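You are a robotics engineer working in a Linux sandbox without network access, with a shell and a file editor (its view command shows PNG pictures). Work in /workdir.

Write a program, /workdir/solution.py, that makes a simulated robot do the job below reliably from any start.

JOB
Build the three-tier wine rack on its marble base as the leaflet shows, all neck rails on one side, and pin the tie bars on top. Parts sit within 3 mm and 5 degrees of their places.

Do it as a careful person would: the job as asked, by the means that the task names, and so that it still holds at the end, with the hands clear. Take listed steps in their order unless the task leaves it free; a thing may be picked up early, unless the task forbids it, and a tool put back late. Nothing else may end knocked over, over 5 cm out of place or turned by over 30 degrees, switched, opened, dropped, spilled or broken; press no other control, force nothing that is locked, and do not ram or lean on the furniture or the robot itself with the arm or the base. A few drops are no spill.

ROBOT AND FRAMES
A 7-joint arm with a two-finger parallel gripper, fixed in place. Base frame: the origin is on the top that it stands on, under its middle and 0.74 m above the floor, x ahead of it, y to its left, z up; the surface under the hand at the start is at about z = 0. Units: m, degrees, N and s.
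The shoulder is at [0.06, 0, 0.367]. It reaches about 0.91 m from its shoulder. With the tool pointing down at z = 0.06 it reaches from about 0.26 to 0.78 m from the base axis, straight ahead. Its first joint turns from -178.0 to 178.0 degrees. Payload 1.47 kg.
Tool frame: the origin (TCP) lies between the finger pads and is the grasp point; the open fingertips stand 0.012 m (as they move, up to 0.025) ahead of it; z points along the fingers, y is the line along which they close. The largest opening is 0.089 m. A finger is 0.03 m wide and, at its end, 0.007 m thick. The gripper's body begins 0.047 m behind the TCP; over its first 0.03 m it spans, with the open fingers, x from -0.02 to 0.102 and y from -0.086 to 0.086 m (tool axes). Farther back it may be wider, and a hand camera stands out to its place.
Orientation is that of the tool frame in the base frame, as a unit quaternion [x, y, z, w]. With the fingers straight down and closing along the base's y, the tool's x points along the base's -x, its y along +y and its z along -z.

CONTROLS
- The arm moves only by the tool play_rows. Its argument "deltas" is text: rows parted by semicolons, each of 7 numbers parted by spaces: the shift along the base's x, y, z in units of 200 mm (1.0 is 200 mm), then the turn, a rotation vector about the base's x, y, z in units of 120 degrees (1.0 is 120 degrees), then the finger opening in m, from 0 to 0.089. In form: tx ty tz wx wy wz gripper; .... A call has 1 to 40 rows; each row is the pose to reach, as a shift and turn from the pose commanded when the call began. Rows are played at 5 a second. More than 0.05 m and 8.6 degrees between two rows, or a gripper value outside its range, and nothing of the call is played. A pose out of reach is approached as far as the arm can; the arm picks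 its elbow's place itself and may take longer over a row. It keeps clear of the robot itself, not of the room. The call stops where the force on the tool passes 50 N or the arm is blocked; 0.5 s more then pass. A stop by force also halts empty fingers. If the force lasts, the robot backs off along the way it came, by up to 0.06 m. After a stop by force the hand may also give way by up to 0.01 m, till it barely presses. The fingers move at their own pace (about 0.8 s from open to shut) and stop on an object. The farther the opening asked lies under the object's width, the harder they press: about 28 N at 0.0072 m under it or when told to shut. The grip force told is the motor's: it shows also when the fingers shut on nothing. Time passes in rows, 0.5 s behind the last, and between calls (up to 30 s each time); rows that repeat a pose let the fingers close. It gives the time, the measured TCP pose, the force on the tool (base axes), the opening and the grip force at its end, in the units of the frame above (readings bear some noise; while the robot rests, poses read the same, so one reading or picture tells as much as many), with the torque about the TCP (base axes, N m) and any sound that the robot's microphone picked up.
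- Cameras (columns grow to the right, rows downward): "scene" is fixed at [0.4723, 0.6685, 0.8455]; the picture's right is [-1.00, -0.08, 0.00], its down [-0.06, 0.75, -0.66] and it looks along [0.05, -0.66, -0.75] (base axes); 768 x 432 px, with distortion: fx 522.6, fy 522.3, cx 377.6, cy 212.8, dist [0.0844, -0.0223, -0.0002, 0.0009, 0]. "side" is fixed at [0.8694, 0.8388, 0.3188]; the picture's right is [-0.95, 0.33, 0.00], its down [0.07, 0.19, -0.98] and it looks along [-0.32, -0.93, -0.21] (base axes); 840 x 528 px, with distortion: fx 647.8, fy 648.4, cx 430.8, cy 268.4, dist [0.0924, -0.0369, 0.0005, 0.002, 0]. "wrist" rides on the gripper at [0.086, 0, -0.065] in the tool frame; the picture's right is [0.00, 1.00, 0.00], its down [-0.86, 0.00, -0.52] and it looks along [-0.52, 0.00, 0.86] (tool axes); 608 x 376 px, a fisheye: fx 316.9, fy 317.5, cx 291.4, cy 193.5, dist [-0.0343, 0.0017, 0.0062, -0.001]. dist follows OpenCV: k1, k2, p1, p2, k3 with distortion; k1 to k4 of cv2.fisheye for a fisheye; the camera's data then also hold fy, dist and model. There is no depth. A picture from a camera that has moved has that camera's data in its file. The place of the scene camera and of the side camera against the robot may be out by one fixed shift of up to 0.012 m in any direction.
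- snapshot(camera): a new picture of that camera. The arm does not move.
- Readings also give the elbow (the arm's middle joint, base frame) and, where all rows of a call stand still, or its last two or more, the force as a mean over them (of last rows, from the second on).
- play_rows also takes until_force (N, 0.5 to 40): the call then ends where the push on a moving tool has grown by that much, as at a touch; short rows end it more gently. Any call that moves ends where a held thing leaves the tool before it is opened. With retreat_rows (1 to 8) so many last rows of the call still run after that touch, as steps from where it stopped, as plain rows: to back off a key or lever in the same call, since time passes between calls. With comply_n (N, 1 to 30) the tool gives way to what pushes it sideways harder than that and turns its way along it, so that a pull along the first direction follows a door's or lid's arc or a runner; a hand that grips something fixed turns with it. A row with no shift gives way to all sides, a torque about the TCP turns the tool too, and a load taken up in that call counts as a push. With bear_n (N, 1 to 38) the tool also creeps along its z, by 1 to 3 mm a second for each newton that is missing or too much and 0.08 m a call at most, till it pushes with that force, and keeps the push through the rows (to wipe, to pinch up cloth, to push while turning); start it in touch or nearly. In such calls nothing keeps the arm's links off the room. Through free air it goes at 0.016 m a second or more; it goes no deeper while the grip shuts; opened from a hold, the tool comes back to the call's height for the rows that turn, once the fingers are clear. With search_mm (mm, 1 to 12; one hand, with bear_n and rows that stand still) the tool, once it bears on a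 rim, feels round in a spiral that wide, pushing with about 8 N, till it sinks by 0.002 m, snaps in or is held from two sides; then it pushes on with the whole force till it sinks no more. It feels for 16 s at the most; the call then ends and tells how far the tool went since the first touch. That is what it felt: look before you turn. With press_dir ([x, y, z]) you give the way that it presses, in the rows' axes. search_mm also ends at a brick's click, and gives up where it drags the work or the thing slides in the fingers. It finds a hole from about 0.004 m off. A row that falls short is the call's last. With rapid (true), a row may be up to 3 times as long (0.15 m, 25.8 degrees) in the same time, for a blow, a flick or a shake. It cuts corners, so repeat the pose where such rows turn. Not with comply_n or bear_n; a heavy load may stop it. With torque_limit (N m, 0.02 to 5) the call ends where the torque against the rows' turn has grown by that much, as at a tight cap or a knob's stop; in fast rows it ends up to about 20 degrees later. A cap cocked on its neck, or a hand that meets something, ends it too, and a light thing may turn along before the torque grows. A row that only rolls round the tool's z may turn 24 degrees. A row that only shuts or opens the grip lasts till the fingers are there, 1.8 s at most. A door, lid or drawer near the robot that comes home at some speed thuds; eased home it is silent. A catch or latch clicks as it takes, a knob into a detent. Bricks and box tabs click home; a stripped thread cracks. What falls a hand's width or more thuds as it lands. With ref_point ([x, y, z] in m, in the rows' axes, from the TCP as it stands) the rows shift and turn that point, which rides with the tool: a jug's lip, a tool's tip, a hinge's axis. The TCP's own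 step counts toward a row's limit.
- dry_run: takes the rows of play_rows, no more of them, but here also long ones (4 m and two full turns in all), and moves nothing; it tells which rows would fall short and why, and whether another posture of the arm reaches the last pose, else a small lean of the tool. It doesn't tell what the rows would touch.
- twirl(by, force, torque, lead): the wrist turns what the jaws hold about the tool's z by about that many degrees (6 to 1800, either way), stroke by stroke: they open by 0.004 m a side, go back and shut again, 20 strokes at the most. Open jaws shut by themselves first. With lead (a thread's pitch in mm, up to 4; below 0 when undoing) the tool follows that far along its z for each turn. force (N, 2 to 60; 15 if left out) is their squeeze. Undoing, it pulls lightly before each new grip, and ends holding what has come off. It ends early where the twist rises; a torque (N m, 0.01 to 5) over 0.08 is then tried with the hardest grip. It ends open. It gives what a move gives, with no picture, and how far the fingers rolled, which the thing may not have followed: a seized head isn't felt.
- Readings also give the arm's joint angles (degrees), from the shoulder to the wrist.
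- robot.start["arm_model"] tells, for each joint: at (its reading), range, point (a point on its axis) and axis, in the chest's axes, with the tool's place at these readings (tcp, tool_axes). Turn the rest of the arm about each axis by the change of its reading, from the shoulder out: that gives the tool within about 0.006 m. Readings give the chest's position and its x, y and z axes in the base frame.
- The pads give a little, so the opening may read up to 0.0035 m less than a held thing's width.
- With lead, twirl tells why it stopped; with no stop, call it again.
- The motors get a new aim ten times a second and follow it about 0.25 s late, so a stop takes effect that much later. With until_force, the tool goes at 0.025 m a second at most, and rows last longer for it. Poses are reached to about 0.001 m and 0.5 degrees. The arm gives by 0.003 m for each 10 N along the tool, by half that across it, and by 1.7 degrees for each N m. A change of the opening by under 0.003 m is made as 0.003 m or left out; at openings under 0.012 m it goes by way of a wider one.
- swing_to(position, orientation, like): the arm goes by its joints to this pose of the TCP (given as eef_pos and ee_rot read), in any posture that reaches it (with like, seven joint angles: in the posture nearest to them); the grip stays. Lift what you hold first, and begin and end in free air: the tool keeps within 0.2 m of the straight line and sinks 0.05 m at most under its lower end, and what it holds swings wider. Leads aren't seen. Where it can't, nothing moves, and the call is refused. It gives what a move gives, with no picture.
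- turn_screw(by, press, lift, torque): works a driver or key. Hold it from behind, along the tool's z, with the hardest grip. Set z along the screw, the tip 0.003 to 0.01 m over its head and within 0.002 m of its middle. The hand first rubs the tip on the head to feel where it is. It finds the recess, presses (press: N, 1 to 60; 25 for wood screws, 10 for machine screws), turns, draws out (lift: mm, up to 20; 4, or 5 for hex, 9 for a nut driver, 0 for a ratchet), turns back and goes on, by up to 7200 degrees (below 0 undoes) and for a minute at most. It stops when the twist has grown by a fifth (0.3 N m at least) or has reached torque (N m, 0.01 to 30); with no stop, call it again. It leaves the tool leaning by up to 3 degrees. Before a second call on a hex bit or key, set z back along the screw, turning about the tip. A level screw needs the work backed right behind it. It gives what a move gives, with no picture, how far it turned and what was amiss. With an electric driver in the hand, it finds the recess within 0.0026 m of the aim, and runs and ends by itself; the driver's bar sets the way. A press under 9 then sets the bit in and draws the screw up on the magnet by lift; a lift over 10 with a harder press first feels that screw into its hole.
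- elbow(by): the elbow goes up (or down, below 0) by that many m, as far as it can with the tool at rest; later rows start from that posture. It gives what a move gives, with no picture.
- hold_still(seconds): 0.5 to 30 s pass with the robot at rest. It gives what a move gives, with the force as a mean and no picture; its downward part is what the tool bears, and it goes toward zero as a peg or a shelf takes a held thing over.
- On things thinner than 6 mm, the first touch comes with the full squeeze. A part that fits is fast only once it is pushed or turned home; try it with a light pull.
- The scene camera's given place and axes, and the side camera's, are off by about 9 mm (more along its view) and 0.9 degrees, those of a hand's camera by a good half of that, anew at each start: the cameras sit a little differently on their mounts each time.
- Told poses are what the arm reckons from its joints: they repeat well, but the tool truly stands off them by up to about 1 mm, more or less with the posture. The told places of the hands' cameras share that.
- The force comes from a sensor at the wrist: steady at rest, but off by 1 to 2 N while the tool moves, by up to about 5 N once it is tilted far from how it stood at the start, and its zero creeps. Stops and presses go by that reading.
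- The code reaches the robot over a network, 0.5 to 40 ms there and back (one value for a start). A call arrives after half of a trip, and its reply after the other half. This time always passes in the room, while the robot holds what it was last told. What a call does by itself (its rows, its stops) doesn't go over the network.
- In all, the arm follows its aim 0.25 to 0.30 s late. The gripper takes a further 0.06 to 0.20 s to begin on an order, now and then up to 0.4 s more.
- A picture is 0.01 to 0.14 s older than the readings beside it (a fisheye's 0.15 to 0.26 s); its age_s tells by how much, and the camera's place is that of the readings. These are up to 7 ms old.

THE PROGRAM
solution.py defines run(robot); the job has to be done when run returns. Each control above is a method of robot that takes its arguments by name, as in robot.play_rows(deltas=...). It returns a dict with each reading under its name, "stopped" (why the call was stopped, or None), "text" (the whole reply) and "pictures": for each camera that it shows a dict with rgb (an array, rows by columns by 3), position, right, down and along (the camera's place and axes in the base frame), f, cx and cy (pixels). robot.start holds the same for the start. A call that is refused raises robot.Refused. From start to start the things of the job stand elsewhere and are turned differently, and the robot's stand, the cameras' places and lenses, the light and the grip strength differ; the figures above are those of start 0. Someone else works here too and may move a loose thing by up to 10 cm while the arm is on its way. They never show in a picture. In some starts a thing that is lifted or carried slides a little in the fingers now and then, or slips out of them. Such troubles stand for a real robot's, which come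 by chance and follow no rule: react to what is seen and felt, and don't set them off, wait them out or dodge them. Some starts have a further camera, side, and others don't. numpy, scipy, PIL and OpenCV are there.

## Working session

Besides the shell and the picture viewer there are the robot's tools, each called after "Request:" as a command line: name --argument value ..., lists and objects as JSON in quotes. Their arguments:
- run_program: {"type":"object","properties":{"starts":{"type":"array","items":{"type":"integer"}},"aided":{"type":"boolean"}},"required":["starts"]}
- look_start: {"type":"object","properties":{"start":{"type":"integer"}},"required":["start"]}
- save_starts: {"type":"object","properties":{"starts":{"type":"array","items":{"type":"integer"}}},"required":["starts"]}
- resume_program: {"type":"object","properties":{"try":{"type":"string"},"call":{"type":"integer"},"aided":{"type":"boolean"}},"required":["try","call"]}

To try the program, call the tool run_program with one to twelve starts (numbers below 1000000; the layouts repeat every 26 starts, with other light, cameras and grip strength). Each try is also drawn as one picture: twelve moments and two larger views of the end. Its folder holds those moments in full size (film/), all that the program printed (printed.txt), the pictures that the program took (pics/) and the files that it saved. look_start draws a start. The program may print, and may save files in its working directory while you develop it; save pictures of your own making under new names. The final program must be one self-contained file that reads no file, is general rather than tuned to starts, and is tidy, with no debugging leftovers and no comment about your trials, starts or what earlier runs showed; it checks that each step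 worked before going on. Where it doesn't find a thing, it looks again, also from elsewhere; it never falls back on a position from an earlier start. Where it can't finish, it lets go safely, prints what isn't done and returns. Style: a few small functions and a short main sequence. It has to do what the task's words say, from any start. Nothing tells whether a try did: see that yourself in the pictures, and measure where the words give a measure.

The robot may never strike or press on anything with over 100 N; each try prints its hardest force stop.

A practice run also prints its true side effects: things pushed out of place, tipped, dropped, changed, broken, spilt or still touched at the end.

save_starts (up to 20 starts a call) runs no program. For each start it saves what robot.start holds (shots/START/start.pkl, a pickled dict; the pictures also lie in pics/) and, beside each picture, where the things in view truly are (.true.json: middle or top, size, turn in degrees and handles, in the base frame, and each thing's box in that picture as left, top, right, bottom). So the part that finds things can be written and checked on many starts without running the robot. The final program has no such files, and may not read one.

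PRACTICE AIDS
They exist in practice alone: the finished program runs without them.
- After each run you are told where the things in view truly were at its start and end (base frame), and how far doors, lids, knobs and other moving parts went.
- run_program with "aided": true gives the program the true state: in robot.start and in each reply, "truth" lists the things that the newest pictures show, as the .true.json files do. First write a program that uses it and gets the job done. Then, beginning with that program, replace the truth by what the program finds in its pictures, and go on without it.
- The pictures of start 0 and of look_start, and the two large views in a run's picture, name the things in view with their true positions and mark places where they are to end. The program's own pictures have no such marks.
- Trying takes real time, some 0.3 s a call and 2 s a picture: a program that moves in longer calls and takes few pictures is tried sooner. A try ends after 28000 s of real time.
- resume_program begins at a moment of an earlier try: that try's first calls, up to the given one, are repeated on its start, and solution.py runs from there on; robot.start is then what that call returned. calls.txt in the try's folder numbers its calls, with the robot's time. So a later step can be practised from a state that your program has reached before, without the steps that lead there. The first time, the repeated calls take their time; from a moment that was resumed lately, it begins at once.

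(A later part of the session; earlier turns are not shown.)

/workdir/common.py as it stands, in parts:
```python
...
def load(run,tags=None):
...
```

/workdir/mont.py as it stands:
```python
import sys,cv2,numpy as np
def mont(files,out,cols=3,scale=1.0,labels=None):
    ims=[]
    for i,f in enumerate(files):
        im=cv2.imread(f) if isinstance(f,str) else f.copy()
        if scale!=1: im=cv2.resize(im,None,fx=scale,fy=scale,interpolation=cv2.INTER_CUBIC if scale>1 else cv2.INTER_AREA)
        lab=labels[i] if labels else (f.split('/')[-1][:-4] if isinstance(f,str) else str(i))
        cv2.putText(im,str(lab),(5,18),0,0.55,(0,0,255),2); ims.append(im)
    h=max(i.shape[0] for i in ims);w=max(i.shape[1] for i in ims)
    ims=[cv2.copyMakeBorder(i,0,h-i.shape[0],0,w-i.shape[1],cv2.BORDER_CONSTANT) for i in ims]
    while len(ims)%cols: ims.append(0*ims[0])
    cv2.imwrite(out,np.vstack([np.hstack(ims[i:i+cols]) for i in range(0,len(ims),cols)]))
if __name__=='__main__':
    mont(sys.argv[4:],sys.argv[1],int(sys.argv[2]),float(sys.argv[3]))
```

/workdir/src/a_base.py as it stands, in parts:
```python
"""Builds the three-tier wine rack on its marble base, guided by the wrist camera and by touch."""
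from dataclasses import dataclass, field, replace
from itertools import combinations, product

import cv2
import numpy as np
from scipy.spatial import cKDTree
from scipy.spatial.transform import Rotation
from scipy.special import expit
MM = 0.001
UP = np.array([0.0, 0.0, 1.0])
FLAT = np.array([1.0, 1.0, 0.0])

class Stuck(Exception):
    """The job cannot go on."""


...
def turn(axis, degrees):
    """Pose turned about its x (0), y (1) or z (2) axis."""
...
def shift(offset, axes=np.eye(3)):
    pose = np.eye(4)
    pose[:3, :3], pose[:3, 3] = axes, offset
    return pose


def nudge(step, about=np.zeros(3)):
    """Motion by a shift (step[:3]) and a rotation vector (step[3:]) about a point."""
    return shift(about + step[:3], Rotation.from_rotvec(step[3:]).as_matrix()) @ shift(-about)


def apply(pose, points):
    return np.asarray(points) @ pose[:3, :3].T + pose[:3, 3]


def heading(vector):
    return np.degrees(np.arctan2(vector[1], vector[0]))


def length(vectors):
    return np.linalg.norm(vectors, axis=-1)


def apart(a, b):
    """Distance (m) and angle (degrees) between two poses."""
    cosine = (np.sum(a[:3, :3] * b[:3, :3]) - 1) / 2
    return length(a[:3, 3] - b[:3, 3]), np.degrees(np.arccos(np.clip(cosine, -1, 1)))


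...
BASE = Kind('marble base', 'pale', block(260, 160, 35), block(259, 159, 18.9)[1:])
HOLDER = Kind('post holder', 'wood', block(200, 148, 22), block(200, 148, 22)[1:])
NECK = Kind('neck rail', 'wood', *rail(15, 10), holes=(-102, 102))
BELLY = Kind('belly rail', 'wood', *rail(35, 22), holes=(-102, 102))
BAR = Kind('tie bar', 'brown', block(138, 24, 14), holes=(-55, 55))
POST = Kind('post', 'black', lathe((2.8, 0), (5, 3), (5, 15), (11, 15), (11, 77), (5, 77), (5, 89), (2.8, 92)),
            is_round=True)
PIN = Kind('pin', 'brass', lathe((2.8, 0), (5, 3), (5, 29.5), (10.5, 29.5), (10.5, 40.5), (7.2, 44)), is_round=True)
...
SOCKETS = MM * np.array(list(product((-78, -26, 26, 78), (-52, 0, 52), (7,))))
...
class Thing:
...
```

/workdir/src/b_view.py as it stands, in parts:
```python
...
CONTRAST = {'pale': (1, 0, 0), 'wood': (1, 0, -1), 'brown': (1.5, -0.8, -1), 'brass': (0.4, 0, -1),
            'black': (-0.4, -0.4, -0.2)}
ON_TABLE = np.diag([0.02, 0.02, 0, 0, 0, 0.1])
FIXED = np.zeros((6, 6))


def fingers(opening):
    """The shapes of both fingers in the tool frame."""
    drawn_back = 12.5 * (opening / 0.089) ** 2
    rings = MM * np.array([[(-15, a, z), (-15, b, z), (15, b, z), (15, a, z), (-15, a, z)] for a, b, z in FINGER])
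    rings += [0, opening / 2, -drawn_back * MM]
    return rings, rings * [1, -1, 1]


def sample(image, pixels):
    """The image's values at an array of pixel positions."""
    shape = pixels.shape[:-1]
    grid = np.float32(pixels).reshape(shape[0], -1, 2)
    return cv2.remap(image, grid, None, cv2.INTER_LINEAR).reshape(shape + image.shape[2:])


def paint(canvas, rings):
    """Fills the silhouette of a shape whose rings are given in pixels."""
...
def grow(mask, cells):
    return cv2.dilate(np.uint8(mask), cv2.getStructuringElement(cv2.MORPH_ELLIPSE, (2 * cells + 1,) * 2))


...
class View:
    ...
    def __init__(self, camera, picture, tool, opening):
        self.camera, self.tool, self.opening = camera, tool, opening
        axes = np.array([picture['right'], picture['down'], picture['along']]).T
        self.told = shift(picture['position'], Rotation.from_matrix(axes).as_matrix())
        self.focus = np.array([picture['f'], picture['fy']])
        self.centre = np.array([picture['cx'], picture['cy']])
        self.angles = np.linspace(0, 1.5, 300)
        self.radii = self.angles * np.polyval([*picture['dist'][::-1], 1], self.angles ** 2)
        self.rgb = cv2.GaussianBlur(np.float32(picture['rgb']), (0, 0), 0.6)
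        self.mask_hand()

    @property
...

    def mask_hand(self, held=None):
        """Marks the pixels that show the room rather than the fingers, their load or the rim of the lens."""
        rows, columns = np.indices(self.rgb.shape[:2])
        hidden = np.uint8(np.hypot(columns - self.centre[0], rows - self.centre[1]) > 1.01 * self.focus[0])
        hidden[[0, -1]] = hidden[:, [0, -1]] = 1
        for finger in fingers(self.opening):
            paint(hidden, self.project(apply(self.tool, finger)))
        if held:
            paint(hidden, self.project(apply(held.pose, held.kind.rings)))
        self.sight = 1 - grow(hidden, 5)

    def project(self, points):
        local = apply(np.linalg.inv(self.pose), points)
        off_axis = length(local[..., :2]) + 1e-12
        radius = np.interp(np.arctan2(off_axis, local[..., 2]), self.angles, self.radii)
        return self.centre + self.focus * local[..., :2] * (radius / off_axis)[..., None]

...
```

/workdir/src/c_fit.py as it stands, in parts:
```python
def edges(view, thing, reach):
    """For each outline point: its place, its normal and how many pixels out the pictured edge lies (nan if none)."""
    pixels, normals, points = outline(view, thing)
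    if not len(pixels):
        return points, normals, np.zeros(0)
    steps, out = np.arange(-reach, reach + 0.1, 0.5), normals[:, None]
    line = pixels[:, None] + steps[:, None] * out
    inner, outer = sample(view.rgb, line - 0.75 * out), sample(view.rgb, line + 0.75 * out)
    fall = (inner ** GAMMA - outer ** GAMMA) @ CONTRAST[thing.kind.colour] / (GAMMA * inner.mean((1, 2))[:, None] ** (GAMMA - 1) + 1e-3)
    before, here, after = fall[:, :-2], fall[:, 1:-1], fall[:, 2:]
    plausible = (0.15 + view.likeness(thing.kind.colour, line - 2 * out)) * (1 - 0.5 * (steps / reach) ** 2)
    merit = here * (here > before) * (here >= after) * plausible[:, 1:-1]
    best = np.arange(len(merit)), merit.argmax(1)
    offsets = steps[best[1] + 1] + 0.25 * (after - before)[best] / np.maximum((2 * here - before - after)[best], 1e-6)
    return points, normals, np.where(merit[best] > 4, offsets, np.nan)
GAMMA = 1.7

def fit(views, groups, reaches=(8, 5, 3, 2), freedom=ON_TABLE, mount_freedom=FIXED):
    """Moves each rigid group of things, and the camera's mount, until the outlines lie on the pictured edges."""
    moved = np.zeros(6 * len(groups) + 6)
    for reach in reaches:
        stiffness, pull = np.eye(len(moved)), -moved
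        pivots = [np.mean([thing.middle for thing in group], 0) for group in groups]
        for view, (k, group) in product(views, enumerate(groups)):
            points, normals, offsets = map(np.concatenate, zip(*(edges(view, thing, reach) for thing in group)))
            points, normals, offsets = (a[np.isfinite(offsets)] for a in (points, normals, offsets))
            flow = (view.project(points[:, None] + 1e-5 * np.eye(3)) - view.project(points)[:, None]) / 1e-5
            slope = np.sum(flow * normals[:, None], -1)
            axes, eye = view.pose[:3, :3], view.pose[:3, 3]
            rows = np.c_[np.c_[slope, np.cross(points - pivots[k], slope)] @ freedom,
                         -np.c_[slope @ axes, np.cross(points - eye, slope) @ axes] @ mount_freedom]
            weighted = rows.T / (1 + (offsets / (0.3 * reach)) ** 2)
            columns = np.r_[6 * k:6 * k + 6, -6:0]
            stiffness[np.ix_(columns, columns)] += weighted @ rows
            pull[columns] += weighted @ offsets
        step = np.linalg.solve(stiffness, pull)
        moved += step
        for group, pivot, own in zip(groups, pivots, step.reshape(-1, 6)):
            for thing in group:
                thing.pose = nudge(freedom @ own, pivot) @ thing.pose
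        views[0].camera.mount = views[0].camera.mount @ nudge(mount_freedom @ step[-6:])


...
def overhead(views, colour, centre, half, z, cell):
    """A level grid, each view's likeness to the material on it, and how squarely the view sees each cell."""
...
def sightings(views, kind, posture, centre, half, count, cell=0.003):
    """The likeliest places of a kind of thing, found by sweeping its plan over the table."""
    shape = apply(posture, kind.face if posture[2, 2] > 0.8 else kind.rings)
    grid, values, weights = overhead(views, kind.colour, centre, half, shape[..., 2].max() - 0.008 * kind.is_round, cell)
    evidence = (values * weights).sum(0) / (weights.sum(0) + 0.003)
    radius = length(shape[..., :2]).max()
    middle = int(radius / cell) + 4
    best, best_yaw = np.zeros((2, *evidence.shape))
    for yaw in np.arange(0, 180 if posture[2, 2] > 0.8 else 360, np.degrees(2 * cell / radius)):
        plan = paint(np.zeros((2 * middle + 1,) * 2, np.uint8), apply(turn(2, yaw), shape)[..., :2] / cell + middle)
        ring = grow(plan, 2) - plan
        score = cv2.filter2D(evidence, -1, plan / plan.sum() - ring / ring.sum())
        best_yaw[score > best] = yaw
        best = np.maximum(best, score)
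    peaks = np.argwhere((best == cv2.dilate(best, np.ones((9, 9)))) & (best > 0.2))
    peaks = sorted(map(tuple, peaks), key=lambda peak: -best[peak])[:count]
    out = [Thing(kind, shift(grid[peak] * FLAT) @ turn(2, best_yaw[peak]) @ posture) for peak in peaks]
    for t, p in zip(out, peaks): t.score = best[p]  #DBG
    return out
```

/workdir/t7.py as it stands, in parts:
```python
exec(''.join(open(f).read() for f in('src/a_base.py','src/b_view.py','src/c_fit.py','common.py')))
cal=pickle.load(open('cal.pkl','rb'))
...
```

```bash
cd /workdir && python - <<'E'
s=open('src/b_view.py').read()
s=s.replace("""    drawn_back = 12.5 * (opening / 0.089) ** 2
""","""    drawn_back = 0.055 - np.sqrt(0.055 ** 2 - (opening / 2 - 0.009) ** 2)
""").replace("-drawn_back * MM]","-drawn_back]")
s=s.replace("        self.mask_hand()\n","        self.mask()\n").replace('''    def mask_hand(self, held=None):
        """Marks the pixels that show the room rather than the fingers, their load or the rim of the lens."""''','''    def mask(self, things=()):
        """Blanks out the rim of the lens, the fingers and these things."""''').replace("""        if held:
            paint(hidden, self.project(apply(held.pose, held.kind.rings)))
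        self.sight = 1 - grow(hidden, 5)
""","""        for thing in things:
            paint(hidden, self.project(apply(thing.pose, thing.kind.rings)))
        self.sight = 1 - grow(hidden, 5)
        return self
""")
s=s.replace("FIXED = np.zeros((6, 6))\n","FIXED = np.zeros((6, 6))\nGAMMA = 1.7\n")
open('src/b_view.py','w').write(s)
s=open('src/c_fit.py').read()
s=s.replace("GAMMA = 1.7\n","\n").replace("weighted = rows.T / (1 +","weighted = 0.04 * rows.T / (1 +")
s=s.replace("""    fall = (inner ** GAMMA - outer ** GAMMA) @ CONTRAST[thing.kind.colour] / (GAMMA * inner.mean((1, 2))[:, None] ** (GAMMA - 1) + 1e-3)
""","""    fall = (inner ** GAMMA - outer ** GAMMA) @ CONTRAST[thing.kind.colour]
    fall /= GAMMA * (inner.mean((1, 2))[:, None] + 1) ** (GAMMA - 1)
""")
s=s.replace("""    out = [Thing(kind, shift(grid[peak] * FLAT) @ turn(2, best_yaw[peak]) @ posture) for peak in peaks]
    for t, p in zip(out, peaks): t.score = best[p]  #DBG
    return out
""","""    return [Thing(kind, shift(grid[peak] * FLAT) @ turn(2, best_yaw[peak]) @ posture) for peak in peaks]
""")
open('src/c_fit.py','w').write(s)
s=open('src/a_base.py').read()
s=s.replace("from dataclasses import dataclass, field, replace\nfrom itertools import combinations, product","from dataclasses import dataclass\nfrom functools import cache\nfrom itertools import product")
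s=s.replace("import numpy as np\n","import numpy as np\nfrom numpy.linalg import inv\n")
s=s.replace('''class Stuck(Exception):
    """The job cannot go on."""
''','''class Setback(Exception):
    """A step did not work and may be tried afresh."""


class Stuck(Exception):
    """The job cannot go on."""
''')
open('src/a_base.py','w').write(s)
E
sed -i 's/np.linalg.inv(/inv(/' src/b_view.py
cat > src/d_plan.py <<'E'
# ---------------------------------------------------------------- reach and clearance

SHOULDER = np.array([0.06, 0.0, 0.367])
UPPER_ARM, FOREARM, HAND, WRIST_OFFSET = 0.298, 0.351, 0.247, 0.076
FINGERTIP, WIDE_OPEN = 0.025, 0.089
DOWN = turn(0, 180)
PLATE = (-0.08, 0.0425, 1, 0, 0.217, 0.175, 0, 0.066, 0.102)  # the robot's own, as boxes like those of footprint()
PEDESTAL = (0, 0, 1, 0, 0, 0, 0.135, -1, 0.015)
LEAFLET_LEAN, LEAFLET_TOP = 0.42, 0.29


def polar(pose):
    """A tool pose as seen from the first joint: bearing, radius, height, twist and the two parts of the tilt."""
    offset = pose[:3, 3] - SHOULDER
    axes = (turn(2, -heading(offset)) @ pose)[:3, :3]
    tilt = np.array([axes[1, 2], -axes[0, 2], 0])
    tilt *= np.arctan2(length(tilt), -axes[2, 2]) / (length(tilt) + 1e-12)
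    twist = heading([axes[0, 0] - axes[1, 1], axes[1, 0] + axes[0, 1]])
    return np.array([heading(offset), length(offset[:2]), pose[2, 3], twist, *tilt[:2]])


def from_polar(bearing, radius, z, twist, tilt_x=0.0, tilt_y=0.0):
    place = nudge(np.array([radius, 0, z, tilt_x, tilt_y, 0]))
    return shift(SHOULDER * FLAT) @ turn(2, bearing) @ place @ turn(2, twist) @ DOWN


def sweep(start, end, step=0.04):
    """Poses round the first joint from one polar pose to another, close enough together to be rows."""
    change = np.abs(end - start)
    way = np.hypot(np.radians(change[0]) * max(start[1], end[1]), length(change[1:3]))
    rotation = np.hypot(np.sum((end - start)[[0, 3]]), np.degrees(length(change[4:]))) + 0.3 * change[3]
    return [from_polar(*q) for q in np.linspace(start, end, int(max(way / step, rotation / 7.5)) + 2)[1:]]


def route(poses, step=0.04):
    """Rows through these poses, with a short halt at each."""
    return [row for a, b in zip(poses, poses[1:]) for row in sweep(polar(a), polar(b), step) + [b]]


def wrist(pose):
    flange = pose[:3, 3] - HAND * pose[:3, 2]
    inward = pose[:3, :2] @ ((SHOULDER - flange) @ pose[:3, :2])
    return flange + WRIST_OFFSET * inward / length(inward)


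def strain(pose):
    """A cost for how awkward a pose is for the arm; infinite where it is out of reach."""
    span, (bearing, _, _, twist, _, _) = length(wrist(pose) - SHOULDER), polar(pose)
    if not (0.148 < span < 0.641 and abs(twist) < 140 and -150 < bearing < 125 and pose[2, 2] < -0.62):
        return np.inf
    return 15 * max(span - 0.61, 0) + 8 * max(0.21 - span, 0) + 0.2 * (twist / 90) ** 2


@cache
def hand_balls(opening):
    """The hand as balls (x, y, z, radius) in the tool frame."""
    pads = [(x * MM, y, z, max(-z - 0.015, 0) / 12)
            for finger in fingers(opening) for _, y, z in finger[:, :2].reshape(-1, 3) for x in (-15, -7, 0, 7, 15)]
    camera = product((45, 68, 90), (-30, 0, 30), (-62, -90), (19,))
    body = product((0,), (-22, 0, 22), (-92, -125), (43,))
    neck = product((0,), (0,), (-160, -200, -240), (50,))
    return np.r_[pads, MM * np.array([*camera, *body, *neck])]


def arm_balls(pose, opening):
    """Hand and forearm as balls in the base frame, with the elbow up."""
    centre, hand = wrist(pose), hand_balls(round(opening, 3))
    span = length(SHOULDER - centre)
    back = (SHOULDER - centre) / span
    rise = (UP - back * back[2]) / length(UP - back * back[2])
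    angle = np.arccos(np.clip((FOREARM ** 2 + span ** 2 - UPPER_ARM ** 2) / (2 * FOREARM * span), -1, 1))
    forearm = [(*centre + far * (back * np.cos(angle) + rise * np.sin(angle)), 0.075) for far in (0, 0.06, 0.12, 0.2)]
    return np.r_[np.c_[apply(pose, hand[:, :3]), hand[:, 3]], forearm]


def footprint(thing):
    """An upright box round a thing: x, y, cosine, sine, half length, half width, rounding, bottom, top."""
    points = thing.points
    middle, size, angle = cv2.minAreaRect(np.float32(points[:, :2]))
    rounding = min(size) / 2 * (thing.kind.is_round and thing.upright)
    return *middle, *turn(2, angle)[:2, 0], *(np.array(size) / 2 - rounding), rounding, -1, points[:, 2].max()


def largest_patch(mask):
    """The outline of the largest solid patch of a map."""
    solid = cv2.morphologyEx(np.uint8(mask), cv2.MORPH_OPEN, np.ones((3, 3)))
    lines = cv2.findContours(solid, cv2.RETR_EXTERNAL, cv2.CHAIN_APPROX_SIMPLE)[0]
    return max(lines, key=cv2.contourArea, default=np.zeros((1, 1, 2), np.int32))


class Room:
    """Maps of the distances to the table's edge, to the wall and to the foot of the leaflet, which leans back."""
    HALF, CELL = 1.3, 0.005

    def __init__(self, views, base):
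        grid, table, weights = overhead(views, 'table', np.zeros(2), self.HALF, 0, self.CELL)
        pale = overhead(views, 'pale', np.zeros(2), self.HALF, 0, self.CELL)[1]
        bare = grow(((table > 0.5) & (weights > 0.004)).any(0), 0)
        corners = cv2.boxPoints(cv2.minAreaRect(largest_patch(bare)))
        top = cv2.fillConvexPoly(0 * bare, np.int32(corners), 1) > 0
        on_base = (np.abs(apply(inv(base.pose), grid)) < BASE.size / 2 + 0.02).all(-1)
        tall = ((pale * weights).sum(0) > 0.3 * weights.sum(0) + 0.001) & (bare == 0) & ~on_base
        leaflet = largest_patch(tall & (grow(~top, 4) == 0))
        across = min(corners[1] - corners[0], corners[2] - corners[1], key=length)
        self.lean = LEAFLET_LEAN * across / length(across) * np.sign(across @ (leaflet.mean((0, 1)) - corners.mean(0)))
        self.edge = self.distances(~top)
        self.wall = self.distances(tall & ~top & (length(grid) > 0.45))
        self.leaflet = self.distances(cv2.fillConvexPoly(0 * bare, cv2.convexHull(leaflet), 1) > 0)

    def distances(self, mask):
        return (cv2.distanceTransform(np.uint8(~mask), cv2.DIST_L2, 5) - 0.5) * np.float32(self.CELL)

    def read(self, distances, places):
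        return sample(distances, (places[..., :2] + self.HALF) / self.CELL)


class Obstacles:
    """What the arm and its load have to stay clear of."""

    def __init__(self, room, things):
        self.room, self.boxes = room, np.array([PLATE, PEDESTAL, *map(footprint, things)])

    def distance(self, points):
        x, y, cosine, sine, half_length, half_width, rounding, bottom, top = self.boxes.T
        dx, dy, z, room = points[:, :1] - x, points[:, 1:2] - y, points[:, 2:3], self.room
        flat = np.hypot(np.maximum(np.abs(dx * cosine + dy * sine) - half_length, 0),
                        np.maximum(np.abs(dy * cosine - dx * sine) - half_width, 0))
        boxes = np.hypot(np.maximum(flat - rounding, 0), np.maximum(np.maximum(z - top, bottom - z), 0)).min(1)
        leaflet = np.maximum(room.read(room.leaflet, points[:, :2] - z * room.lean), z[:, 0] - LEAFLET_TOP)
        return np.min([boxes, leaflet - 0.004, room.read(room.wall, points) - 0.01 - 0.1 * z[:, 0]], 0)

    def clearance(self, pose, opening):
        balls = arm_balls(pose, opening)
        return np.min(self.distance(balls) - balls[:, 3])


# ---------------------------------------------------------------- grasps

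LIFT = 0.1
PITCHES = (0, -10, 10, -20, 20, -30, 30, -45, 45, -55, 55)
ASIDES = [np.zeros(3)] + [far * turn(2, angle)[:3, 0] for far in (0.04, 0.08) for angle in range(-120, 121, 40)]


@dataclass
class Plan:
    cost: float
    spin: np.ndarray  # which of the thing's like poses the grip refers to
    grip: np.ndarray  # the tool in the thing's frame
    opening: float
    aside: np.ndarray  # how far the hand swerves on its way in and out
    goal: np.ndarray


@cache
def spins(kind):
    """The turns that leave a kind of part looking the same."""
    turns = [turn(2, angle) for angle in range(0, 360, 15 if kind.is_round else 180)]
    flipped = [spin @ shift(UP * kind.size[2]) @ DOWN for spin in turns]
    return turns + flipped * (kind in (POST, BAR))


@cache
def grips(kind):
    """Ways to hold a kind of part as (cost, distance from its middle, tool in the part's frame), cheapest first."""
    if kind.is_round:
        spots = {POST: ((0, 57), (0, 66)), PIN: ((0, 36), (-6, 36), (6, 36))}[kind]
    else:
        x, _, z = kind.face[-1 if kind is BAR else ...].reshape(-1, 3).T / MM
        places = [side * far for far in (0, 10, 20, 35, 50, 70, 85, 100) for side in (1, -1) if far < x.max() - 15]
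        spots = [(place, z[np.abs(x - place) < 16].mean() - (7 if kind is BAR else 10)) for place in places[1:]]
    ways = [(0.015 * abs(pitch) + 0.015 * abs(x) + 3 / (depth + 4), abs(x) * MM,
             shift([x * MM, 0, z * MM]) @ DOWN @ turn(1, pitch) @ shift(UP * (depth * MM - FINGERTIP)))
            for (x, z), pitch, depth in product(spots, PITCHES, (-1.5, 2, 5, 9, 17))]
    return sorted(ways, key=lambda way: way[0])


def crowding(clearance):
    return np.inf if clearance < 0.0018 else 250 * max(0.007 - clearance, 0)


def way_out(pose, aside):
    """The hand's corner poses from a grasp up into free air."""
    swerve = [shift(0.022 * UP) @ pose, shift(0.035 * UP + aside) @ pose] if aside.any() else []
    return [pose, *swerve, shift(LIFT * UP + aside) @ pose]


def best_pick(thing, grip, others, everything):
    """(cost, spin, opening, aside) of the best way to take a thing with this grip."""
    options = []
    for spin in spins(thing.kind):
        pose = thing.pose @ spin @ grip
        if abs(pose[2, 1]) < 0.13 and strain(pose) < np.inf and arm_balls(pose, 0.022)[:, 2].min() > 0.0015:
            options += [(strain(pose) + crowding(everything.clearance(pose, opening)), spin, opening)
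                        for opening in thing.kind.size[1] + np.array([0.015, 0.01, 0.006])]
    for cost, spin, opening in sorted((o for o in options if o[0] < np.inf), key=lambda o: o[0]):
        pose = thing.pose @ spin @ grip
        for aside in ASIDES:
            if all(strain(step) < np.inf and everything.clearance(step, opening) > 0.0015
                   and others.distance(thing.points + (step - pose)[:3, 3]).min() > 0.003
                   for step in route(way_out(pose, aside), 0.025) if step[2, 3] > pose[2, 3] + 0.0195):
                return cost + 5 * length(aside), spin, opening, aside
    return np.inf, None, None, None


def best_place(kind, goal, grip, others):
    """(cost, pose of the part) of the best way to set a part down at a goal with this grip."""
    options = [(np.inf, None)]
    for spin in spins(kind):
        pose = goal @ spin @ grip
        cost = max(strain(pose), strain(shift(0.05 * UP) @ pose))
        if cost < np.inf:
            room = others.clearance(shift(0.004 * UP) @ pose, kind.size[1] + 0.012)
            options.append((cost + crowding(room), goal @ spin))
    return min(options, key=lambda option: option[0])


def plan_move(room, thing, goal, others, off_centre=1.0):
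    """The cheapest plan that takes a thing to a goal without touching the others, or None."""
    around, everything, best = Obstacles(room, others), Obstacles(room, [*others, thing]), None
    for cost, distance, grip in grips(thing.kind):
        bound = best.cost if best else np.inf
        if distance <= off_centre and cost < bound:
            pick_cost, spin, opening, aside = best_pick(thing, grip, around, everything)
            if cost + pick_cost < bound:
                place_cost, placed = best_place(thing.kind, goal, grip, around)
                if cost + pick_cost + place_cost < bound:
                    best = Plan(cost + pick_cost + place_cost, spin, grip, opening, aside, placed)
    return best


E
cat > src/e_scene.py <<'E'
# ---------------------------------------------------------------- what is where

NEEDED = {HOLDER: 1, NECK: 3, BELLY: 3, BAR: 2, POST: 8, PIN: 4}
GOOD_MATCH = {BASE: 0.55, HOLDER: 0.6, NECK: 0.72, BELLY: 0.72, BAR: 0.6, POST: 0.5, PIN: 0.6}
MOUNT_FREEDOM = np.diag([0.01, 0.01, 0.01, 0.02, 0.02, 0.02])
STANDING = np.eye(4)
FALLEN = {POST: [shift([-0.046, 0, 0.011]) @ turn(1, 90)],
          PIN: [shift([-0.022, 0, 0.0045]) @ turn(1, 78), shift([0, 0, 0.044]) @ DOWN]}


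class Scene:
    """The base, the parts built on it, and the things that stand loose."""

    def __init__(self, base, room):
        self.base, self.room, self.built, self.loose = base, room, [], []

    def others(self, thing=None):
        return [other for other in (self.base, *self.built, *self.loose) if other is not thing]

    def spare(self, kind):
        return [thing for thing in self.loose if thing.kind is kind]

    def missing(self, kind):
        return NEEDED[kind] - sum(thing.kind is kind for thing in self.others())

    def free_sockets(self):
        places = [holder.pose @ shift(socket) for holder in self.spare(HOLDER) for socket in SOCKETS]
        return [place for place in places if all(apart(place, thing.pose)[0] > 0.02 for thing in self.loose)]

    def is_vacant(self, thing):
        """Whether no known thing takes up the same space."""
        core = (thing.points + 3 * thing.middle) / 4
        return not any((np.abs(apply(inv(other.pose), core) - UP * other.kind.size / 2) < other.kind.size / 2)
                       .all(1).mean() > 0.5 for other in self.others())

    def take_stock(self, views, centre, half):
        """Searches these views for whatever is not accounted for."""
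        for kind in NEEDED:
            if self.missing(kind):
                found = [Thing(kind, place) for place in self.free_sockets() if kind.is_round]
                for posture in [STANDING] * (kind is not POST) + FALLEN.get(kind, []):
                    found += sightings(views, kind, posture, centre, half, 9 if half > 0.5 else 5)
                found = [thing for thing in found if self.room.read(self.room.edge, thing.middle[None])[0] > 0]
                self.adopt(views, [thing for thing in found if self.is_vacant(thing)])

    def adopt(self, views, guesses):
        """Fits the guesses to the views and keeps the convincing ones, best first."""
        for thing in guesses:
            fit(views, [[thing]])
        for score, thing in sorted(((match(views, thing), thing) for thing in guesses), key=lambda pair: -pair[0]):
            twin = {NECK: BELLY, BELLY: NECK}.get(thing.kind)
            if score > GOOD_MATCH[thing.kind] and self.missing(thing.kind) and self.is_vacant(thing):
                if not twin or score > match(views, Thing(twin, thing.pose)):
                    self.loose.append(thing)


E
sed -i 's/mask_hand/mask/' t*.py
cat >> common.py <<'E'
def plan_view(scene,extra=(),res=0.003):
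    R=scene.room; Y,X=np.meshgrid(np.arange(0.9,-0.9,-res),np.arange(1.15,-0.35,-res)); P=np.dstack([X,Y])
    im=np.zeros(X.shape+(3,),np.uint8); im[R.read(R.edge,P)>0]=(120,90,60); im[R.read(R.wall,P)<0]=(150,150,150); im[R.read(R.leaflet,P)<0]=(255,255,255)
    px=lambda p:np.stack([(0.9-p[...,1])/res,(1.15-p[...,0])/res],-1)
    col={BASE:(230,230,230),HOLDER:(130,200,220),NECK:(0,220,0),BELLY:(0,140,255),BAR:(40,40,200),POST:(0,0,0),PIN:(0,255,255)}
    cv2.rectangle(im,np.int32(px(np.array([0.137,0.217]))),np.int32(px(np.array([-0.25,-0.132]))),(60,60,60),-1)
    for t in scene.others()+list(extra): im[paint(np.zeros(X.shape,np.uint8),px(apply(t.pose,t.kind.rings)))>0]=col[t.kind] if t not in extra else (255,0,255)
    return im
E
cat > t8.py <<'E'
exec(''.join(open(f).read() for f in('src/a_base.py','src/b_view.py','src/c_fit.py','src/d_plan.py','src/e_scene.py','common.py')))
ims=[]
for run in ('009_start105','009_start106','009_start107'):
    L,cam,V=load(run,('ring1','ring2','base')); t0=time.time()
    B=sightings(V,BASE,STANDING,[0.3,0],0.8,1,0.006)
    fit(V,[B],(16,12,8,5,3,2,2),mount_freedom=M)
    for v in V: v.mask()
    S=Scene(B[0],Room(V,B[0])); t1=time.time(); S.take_stock(V,[0.35,0],0.85); t2=time.time()
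    print(run,{k.name:S.missing(k) for k in NEEDED},t1-t0,t2-t1)
    for t in S.loose:
        if t.kind is HOLDER: continue
        t0=time.time(); goal=S.base.pose@shift([0.102*t.kind.is_round,0.055,0.1]); p=plan_move(S.room,t,goal,S.others(t))
        print('  ',t.kind.name,np.round(t.middle,3),'m%.2f'%match(V,t),p and 'c%.2f pitch %d at %s open %.3f aside %s'%(p.cost,np.degrees(np.arcsin(p.grip[0,2])).round(),np.round(apply(p.grip,UP*FINGERTIP)[::2]*1000),p.opening,np.round(p.aside[:2],2)),'%.1fs'%(time.time()-t0)) if t.kind is not POST or not p else 0
    ims.append(plan_view(S))
mont(ims,'v/a.png',3)
E
python t8.py | sed 's/np.float64//g'
```

```text
009_start105 {'post holder': 0, 'neck rail': 0, 'belly rail': 0, 'tie bar': 0, 'post': 0, 'pin': 0} 2.31258487701416 16.10502791404724
   neck rail [ 0.729 -0.113  0.02 ] m0.98 c0.18 pitch 0 at [ 0. 13.] open 0.037 aside [0. 0.] 0.0s
   neck rail [ 0.748 -0.234  0.02 ] m0.98 c0.41 pitch 10 at [ 3. 13.] open 0.037 aside [0. 0.] 0.0s
   neck rail [ 0.718 -0.311  0.02 ] m0.96 c0.48 pitch 10 at [ 3. 13.] open 0.037 aside [0. 0.] 0.0s
   belly rail [ 0.7   -0.412  0.02 ] m0.97 c0.70 pitch 20 at [ 3. 18.] open 0.037 aside [0. 0.] 0.1s
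   belly rail [ 0.711 -0.362  0.02 ] m0.97 c0.58 pitch 20 at [ 3. 18.] open 0.037 aside [0. 0.] 0.0s
   belly rail [ 0.546 -0.469  0.02 ] m0.95 c0.20 pitch 0 at [ 0. 10.] open 0.037 aside [0. 0.] 0.0s
   tie bar [ 0.337 -0.468  0.007] m0.98 c0.37 pitch 0 at [0. 2.] open 0.039 aside [0. 0.] 0.0s
   tie bar [ 0.405 -0.13   0.007] m0.91 c0.37 pitch 0 at [0. 2.] open 0.039 aside [0. 0.] 0.0s
   pin [ 0.288 -0.57   0.022] m0.93 c0.16 pitch 0 at [ 0. 19.] open 0.036 aside [0. 0.] 0.0s
   pin [ 0.221 -0.43   0.022] m0.91 c0.14 pitch 0 at [ 0. 19.] open 0.036 aside [0. 0.] 0.0s
   pin [ 0.204 -0.522  0.022] m0.90 c0.14 pitch 0 at [ 0. 19.] open 0.036 aside [0. 0.] 0.0s
   pin [ 0.245 -0.165  0.022] m0.89 c0.29 pitch -10 at [-3. 19.] open 0.036 aside [0. 0.] 0.1s
009_start106 {'post holder': 0, 'neck rail': 0, 'belly rail': 0, 'tie bar': 0, 'post': 0, 'pin': 0} 1.982895851135254 14.621716737747192
   neck rail [ 0.706 -0.293  0.02 ] m0.99 c0.36 pitch 10 at [ 3. 13.] open 0.037 aside [0. 0.] 0.0s
   neck rail [ 0.472 -0.098  0.02 ] m0.99 c0.23 pitch 0 at [ 0. 13.] open 0.037 aside [0. 0.] 0.0s
   neck rail [ 0.695 -0.239  0.02 ] m0.99 c0.21 pitch 0 at [ 0. 13.] open 0.037 aside [0. 0.] 0.0s
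   belly rail [ 0.676 -0.355  0.02 ] m0.99 c0.87 pitch 10 at [ 3. 10.] open 0.032 aside [0. 0.] 0.2s
   belly rail [ 0.657 -0.4    0.02 ] m0.99 c0.95 pitch 10 at [ 3. 10.] open 0.032 aside [0. 0.] 0.2s
   belly rail [ 0.707 -0.473  0.02 ] m0.99 c2.27 pitch 10 at [-99.  25.] open 0.037 aside [0. 0.] 0.3s
   tie bar [ 0.191 -0.11   0.007] m0.91 c1.27 pitch -10 at [-0.  5.] open 0.039 aside [ 0.03 -0.03] 0.2s
   tie bar [ 0.196 -0.218  0.007] m0.88 c0.57 pitch 0 at [0. 2.] open 0.039 aside [0. 0.] 0.0s
   pin [ 0.137 -0.512  0.022] m0.93 c0.14 pitch 0 at [ 0. 19.] open 0.036 aside [0. 0.] 0.0s
   pin [ 0.292 -0.299  0.022] m0.81 c0.18 pitch 0 at [ 0. 19.] open 0.036 aside [0. 0.] 0.0s
   pin [-0.012 -0.252  0.022] m0.80 c0.22 pitch 0 at [ 0. 19.] open 0.036 aside [0. 0.] 0.0s
   pin [ 0.012 -0.318  0.022] m0.74 c0.21 pitch 0 at [ 0. 19.] open 0.036 aside [0. 0.] 0.0s
009_start107 {'post holder': 0, 'neck rail': 0, 'belly rail': 0, 'tie bar': 0, 'post': 0, 'pin': 0} 2.3074092864990234 15.430914163589478
   neck rail [0.165 0.579 0.02 ] m0.99 c0.27 pitch 0 at [ 0. 13.] open 0.037 aside [0. 0.] 0.0s
   neck rail [0.056 0.598 0.02 ] m0.99 c0.26 pitch 0 at [ 0. 13.] open 0.037 aside [0. 0.] 0.0s
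   neck rail [0.231 0.642 0.02 ] m0.99 c0.27 pitch 0 at [ 0. 13.] open 0.037 aside [0. 0.] 0.0s
   belly rail [0.391 0.65  0.02 ] m0.99 c3.63 pitch 45 at [-94.  24.] open 0.028 aside [0. 0.] 0.3s
   belly rail [0.343 0.64  0.02 ] m0.98 c0.43 pitch 10 at [ 3. 10.] open 0.037 aside [0. 0.] 0.0s
   belly rail [0.278 0.7   0.02 ] m0.98 c0.65 pitch 20 at [ 6. 11.] open 0.037 aside [0. 0.] 0.1s
   tie bar [0.26  0.075 0.007] m0.97 c1.33 pitch 0 at [-10.   2.] open 0.039 aside [ 0.03 -0.03] 0.4s
   tie bar [0.173 0.141 0.007] m0.85 c3.25 pitch -20 at [51.  8.] open 0.039 aside [ 0.03 -0.03] 0.2s
   pin [0.384 0.468 0.022] m0.92 c0.15 pitch 0 at [ 0. 19.] open 0.036 aside [0. 0.] 0.0s
   pin [0.315 0.396 0.022] m0.88 c0.14 pitch 0 at [ 0. 19.] open 0.036 aside [0. 0.] 0.0s
   pin [0.356 0.304 0.022] m0.86 c0.14 pitch 0 at [ 0. 19.] open 0.036 aside [0. 0.] 0.0s
   pin [0.447 0.279 0.022] m0.86 c0.14 pitch 0 at [ 0. 19.] open 0.036 aside [0. 0.] 0.0s
```

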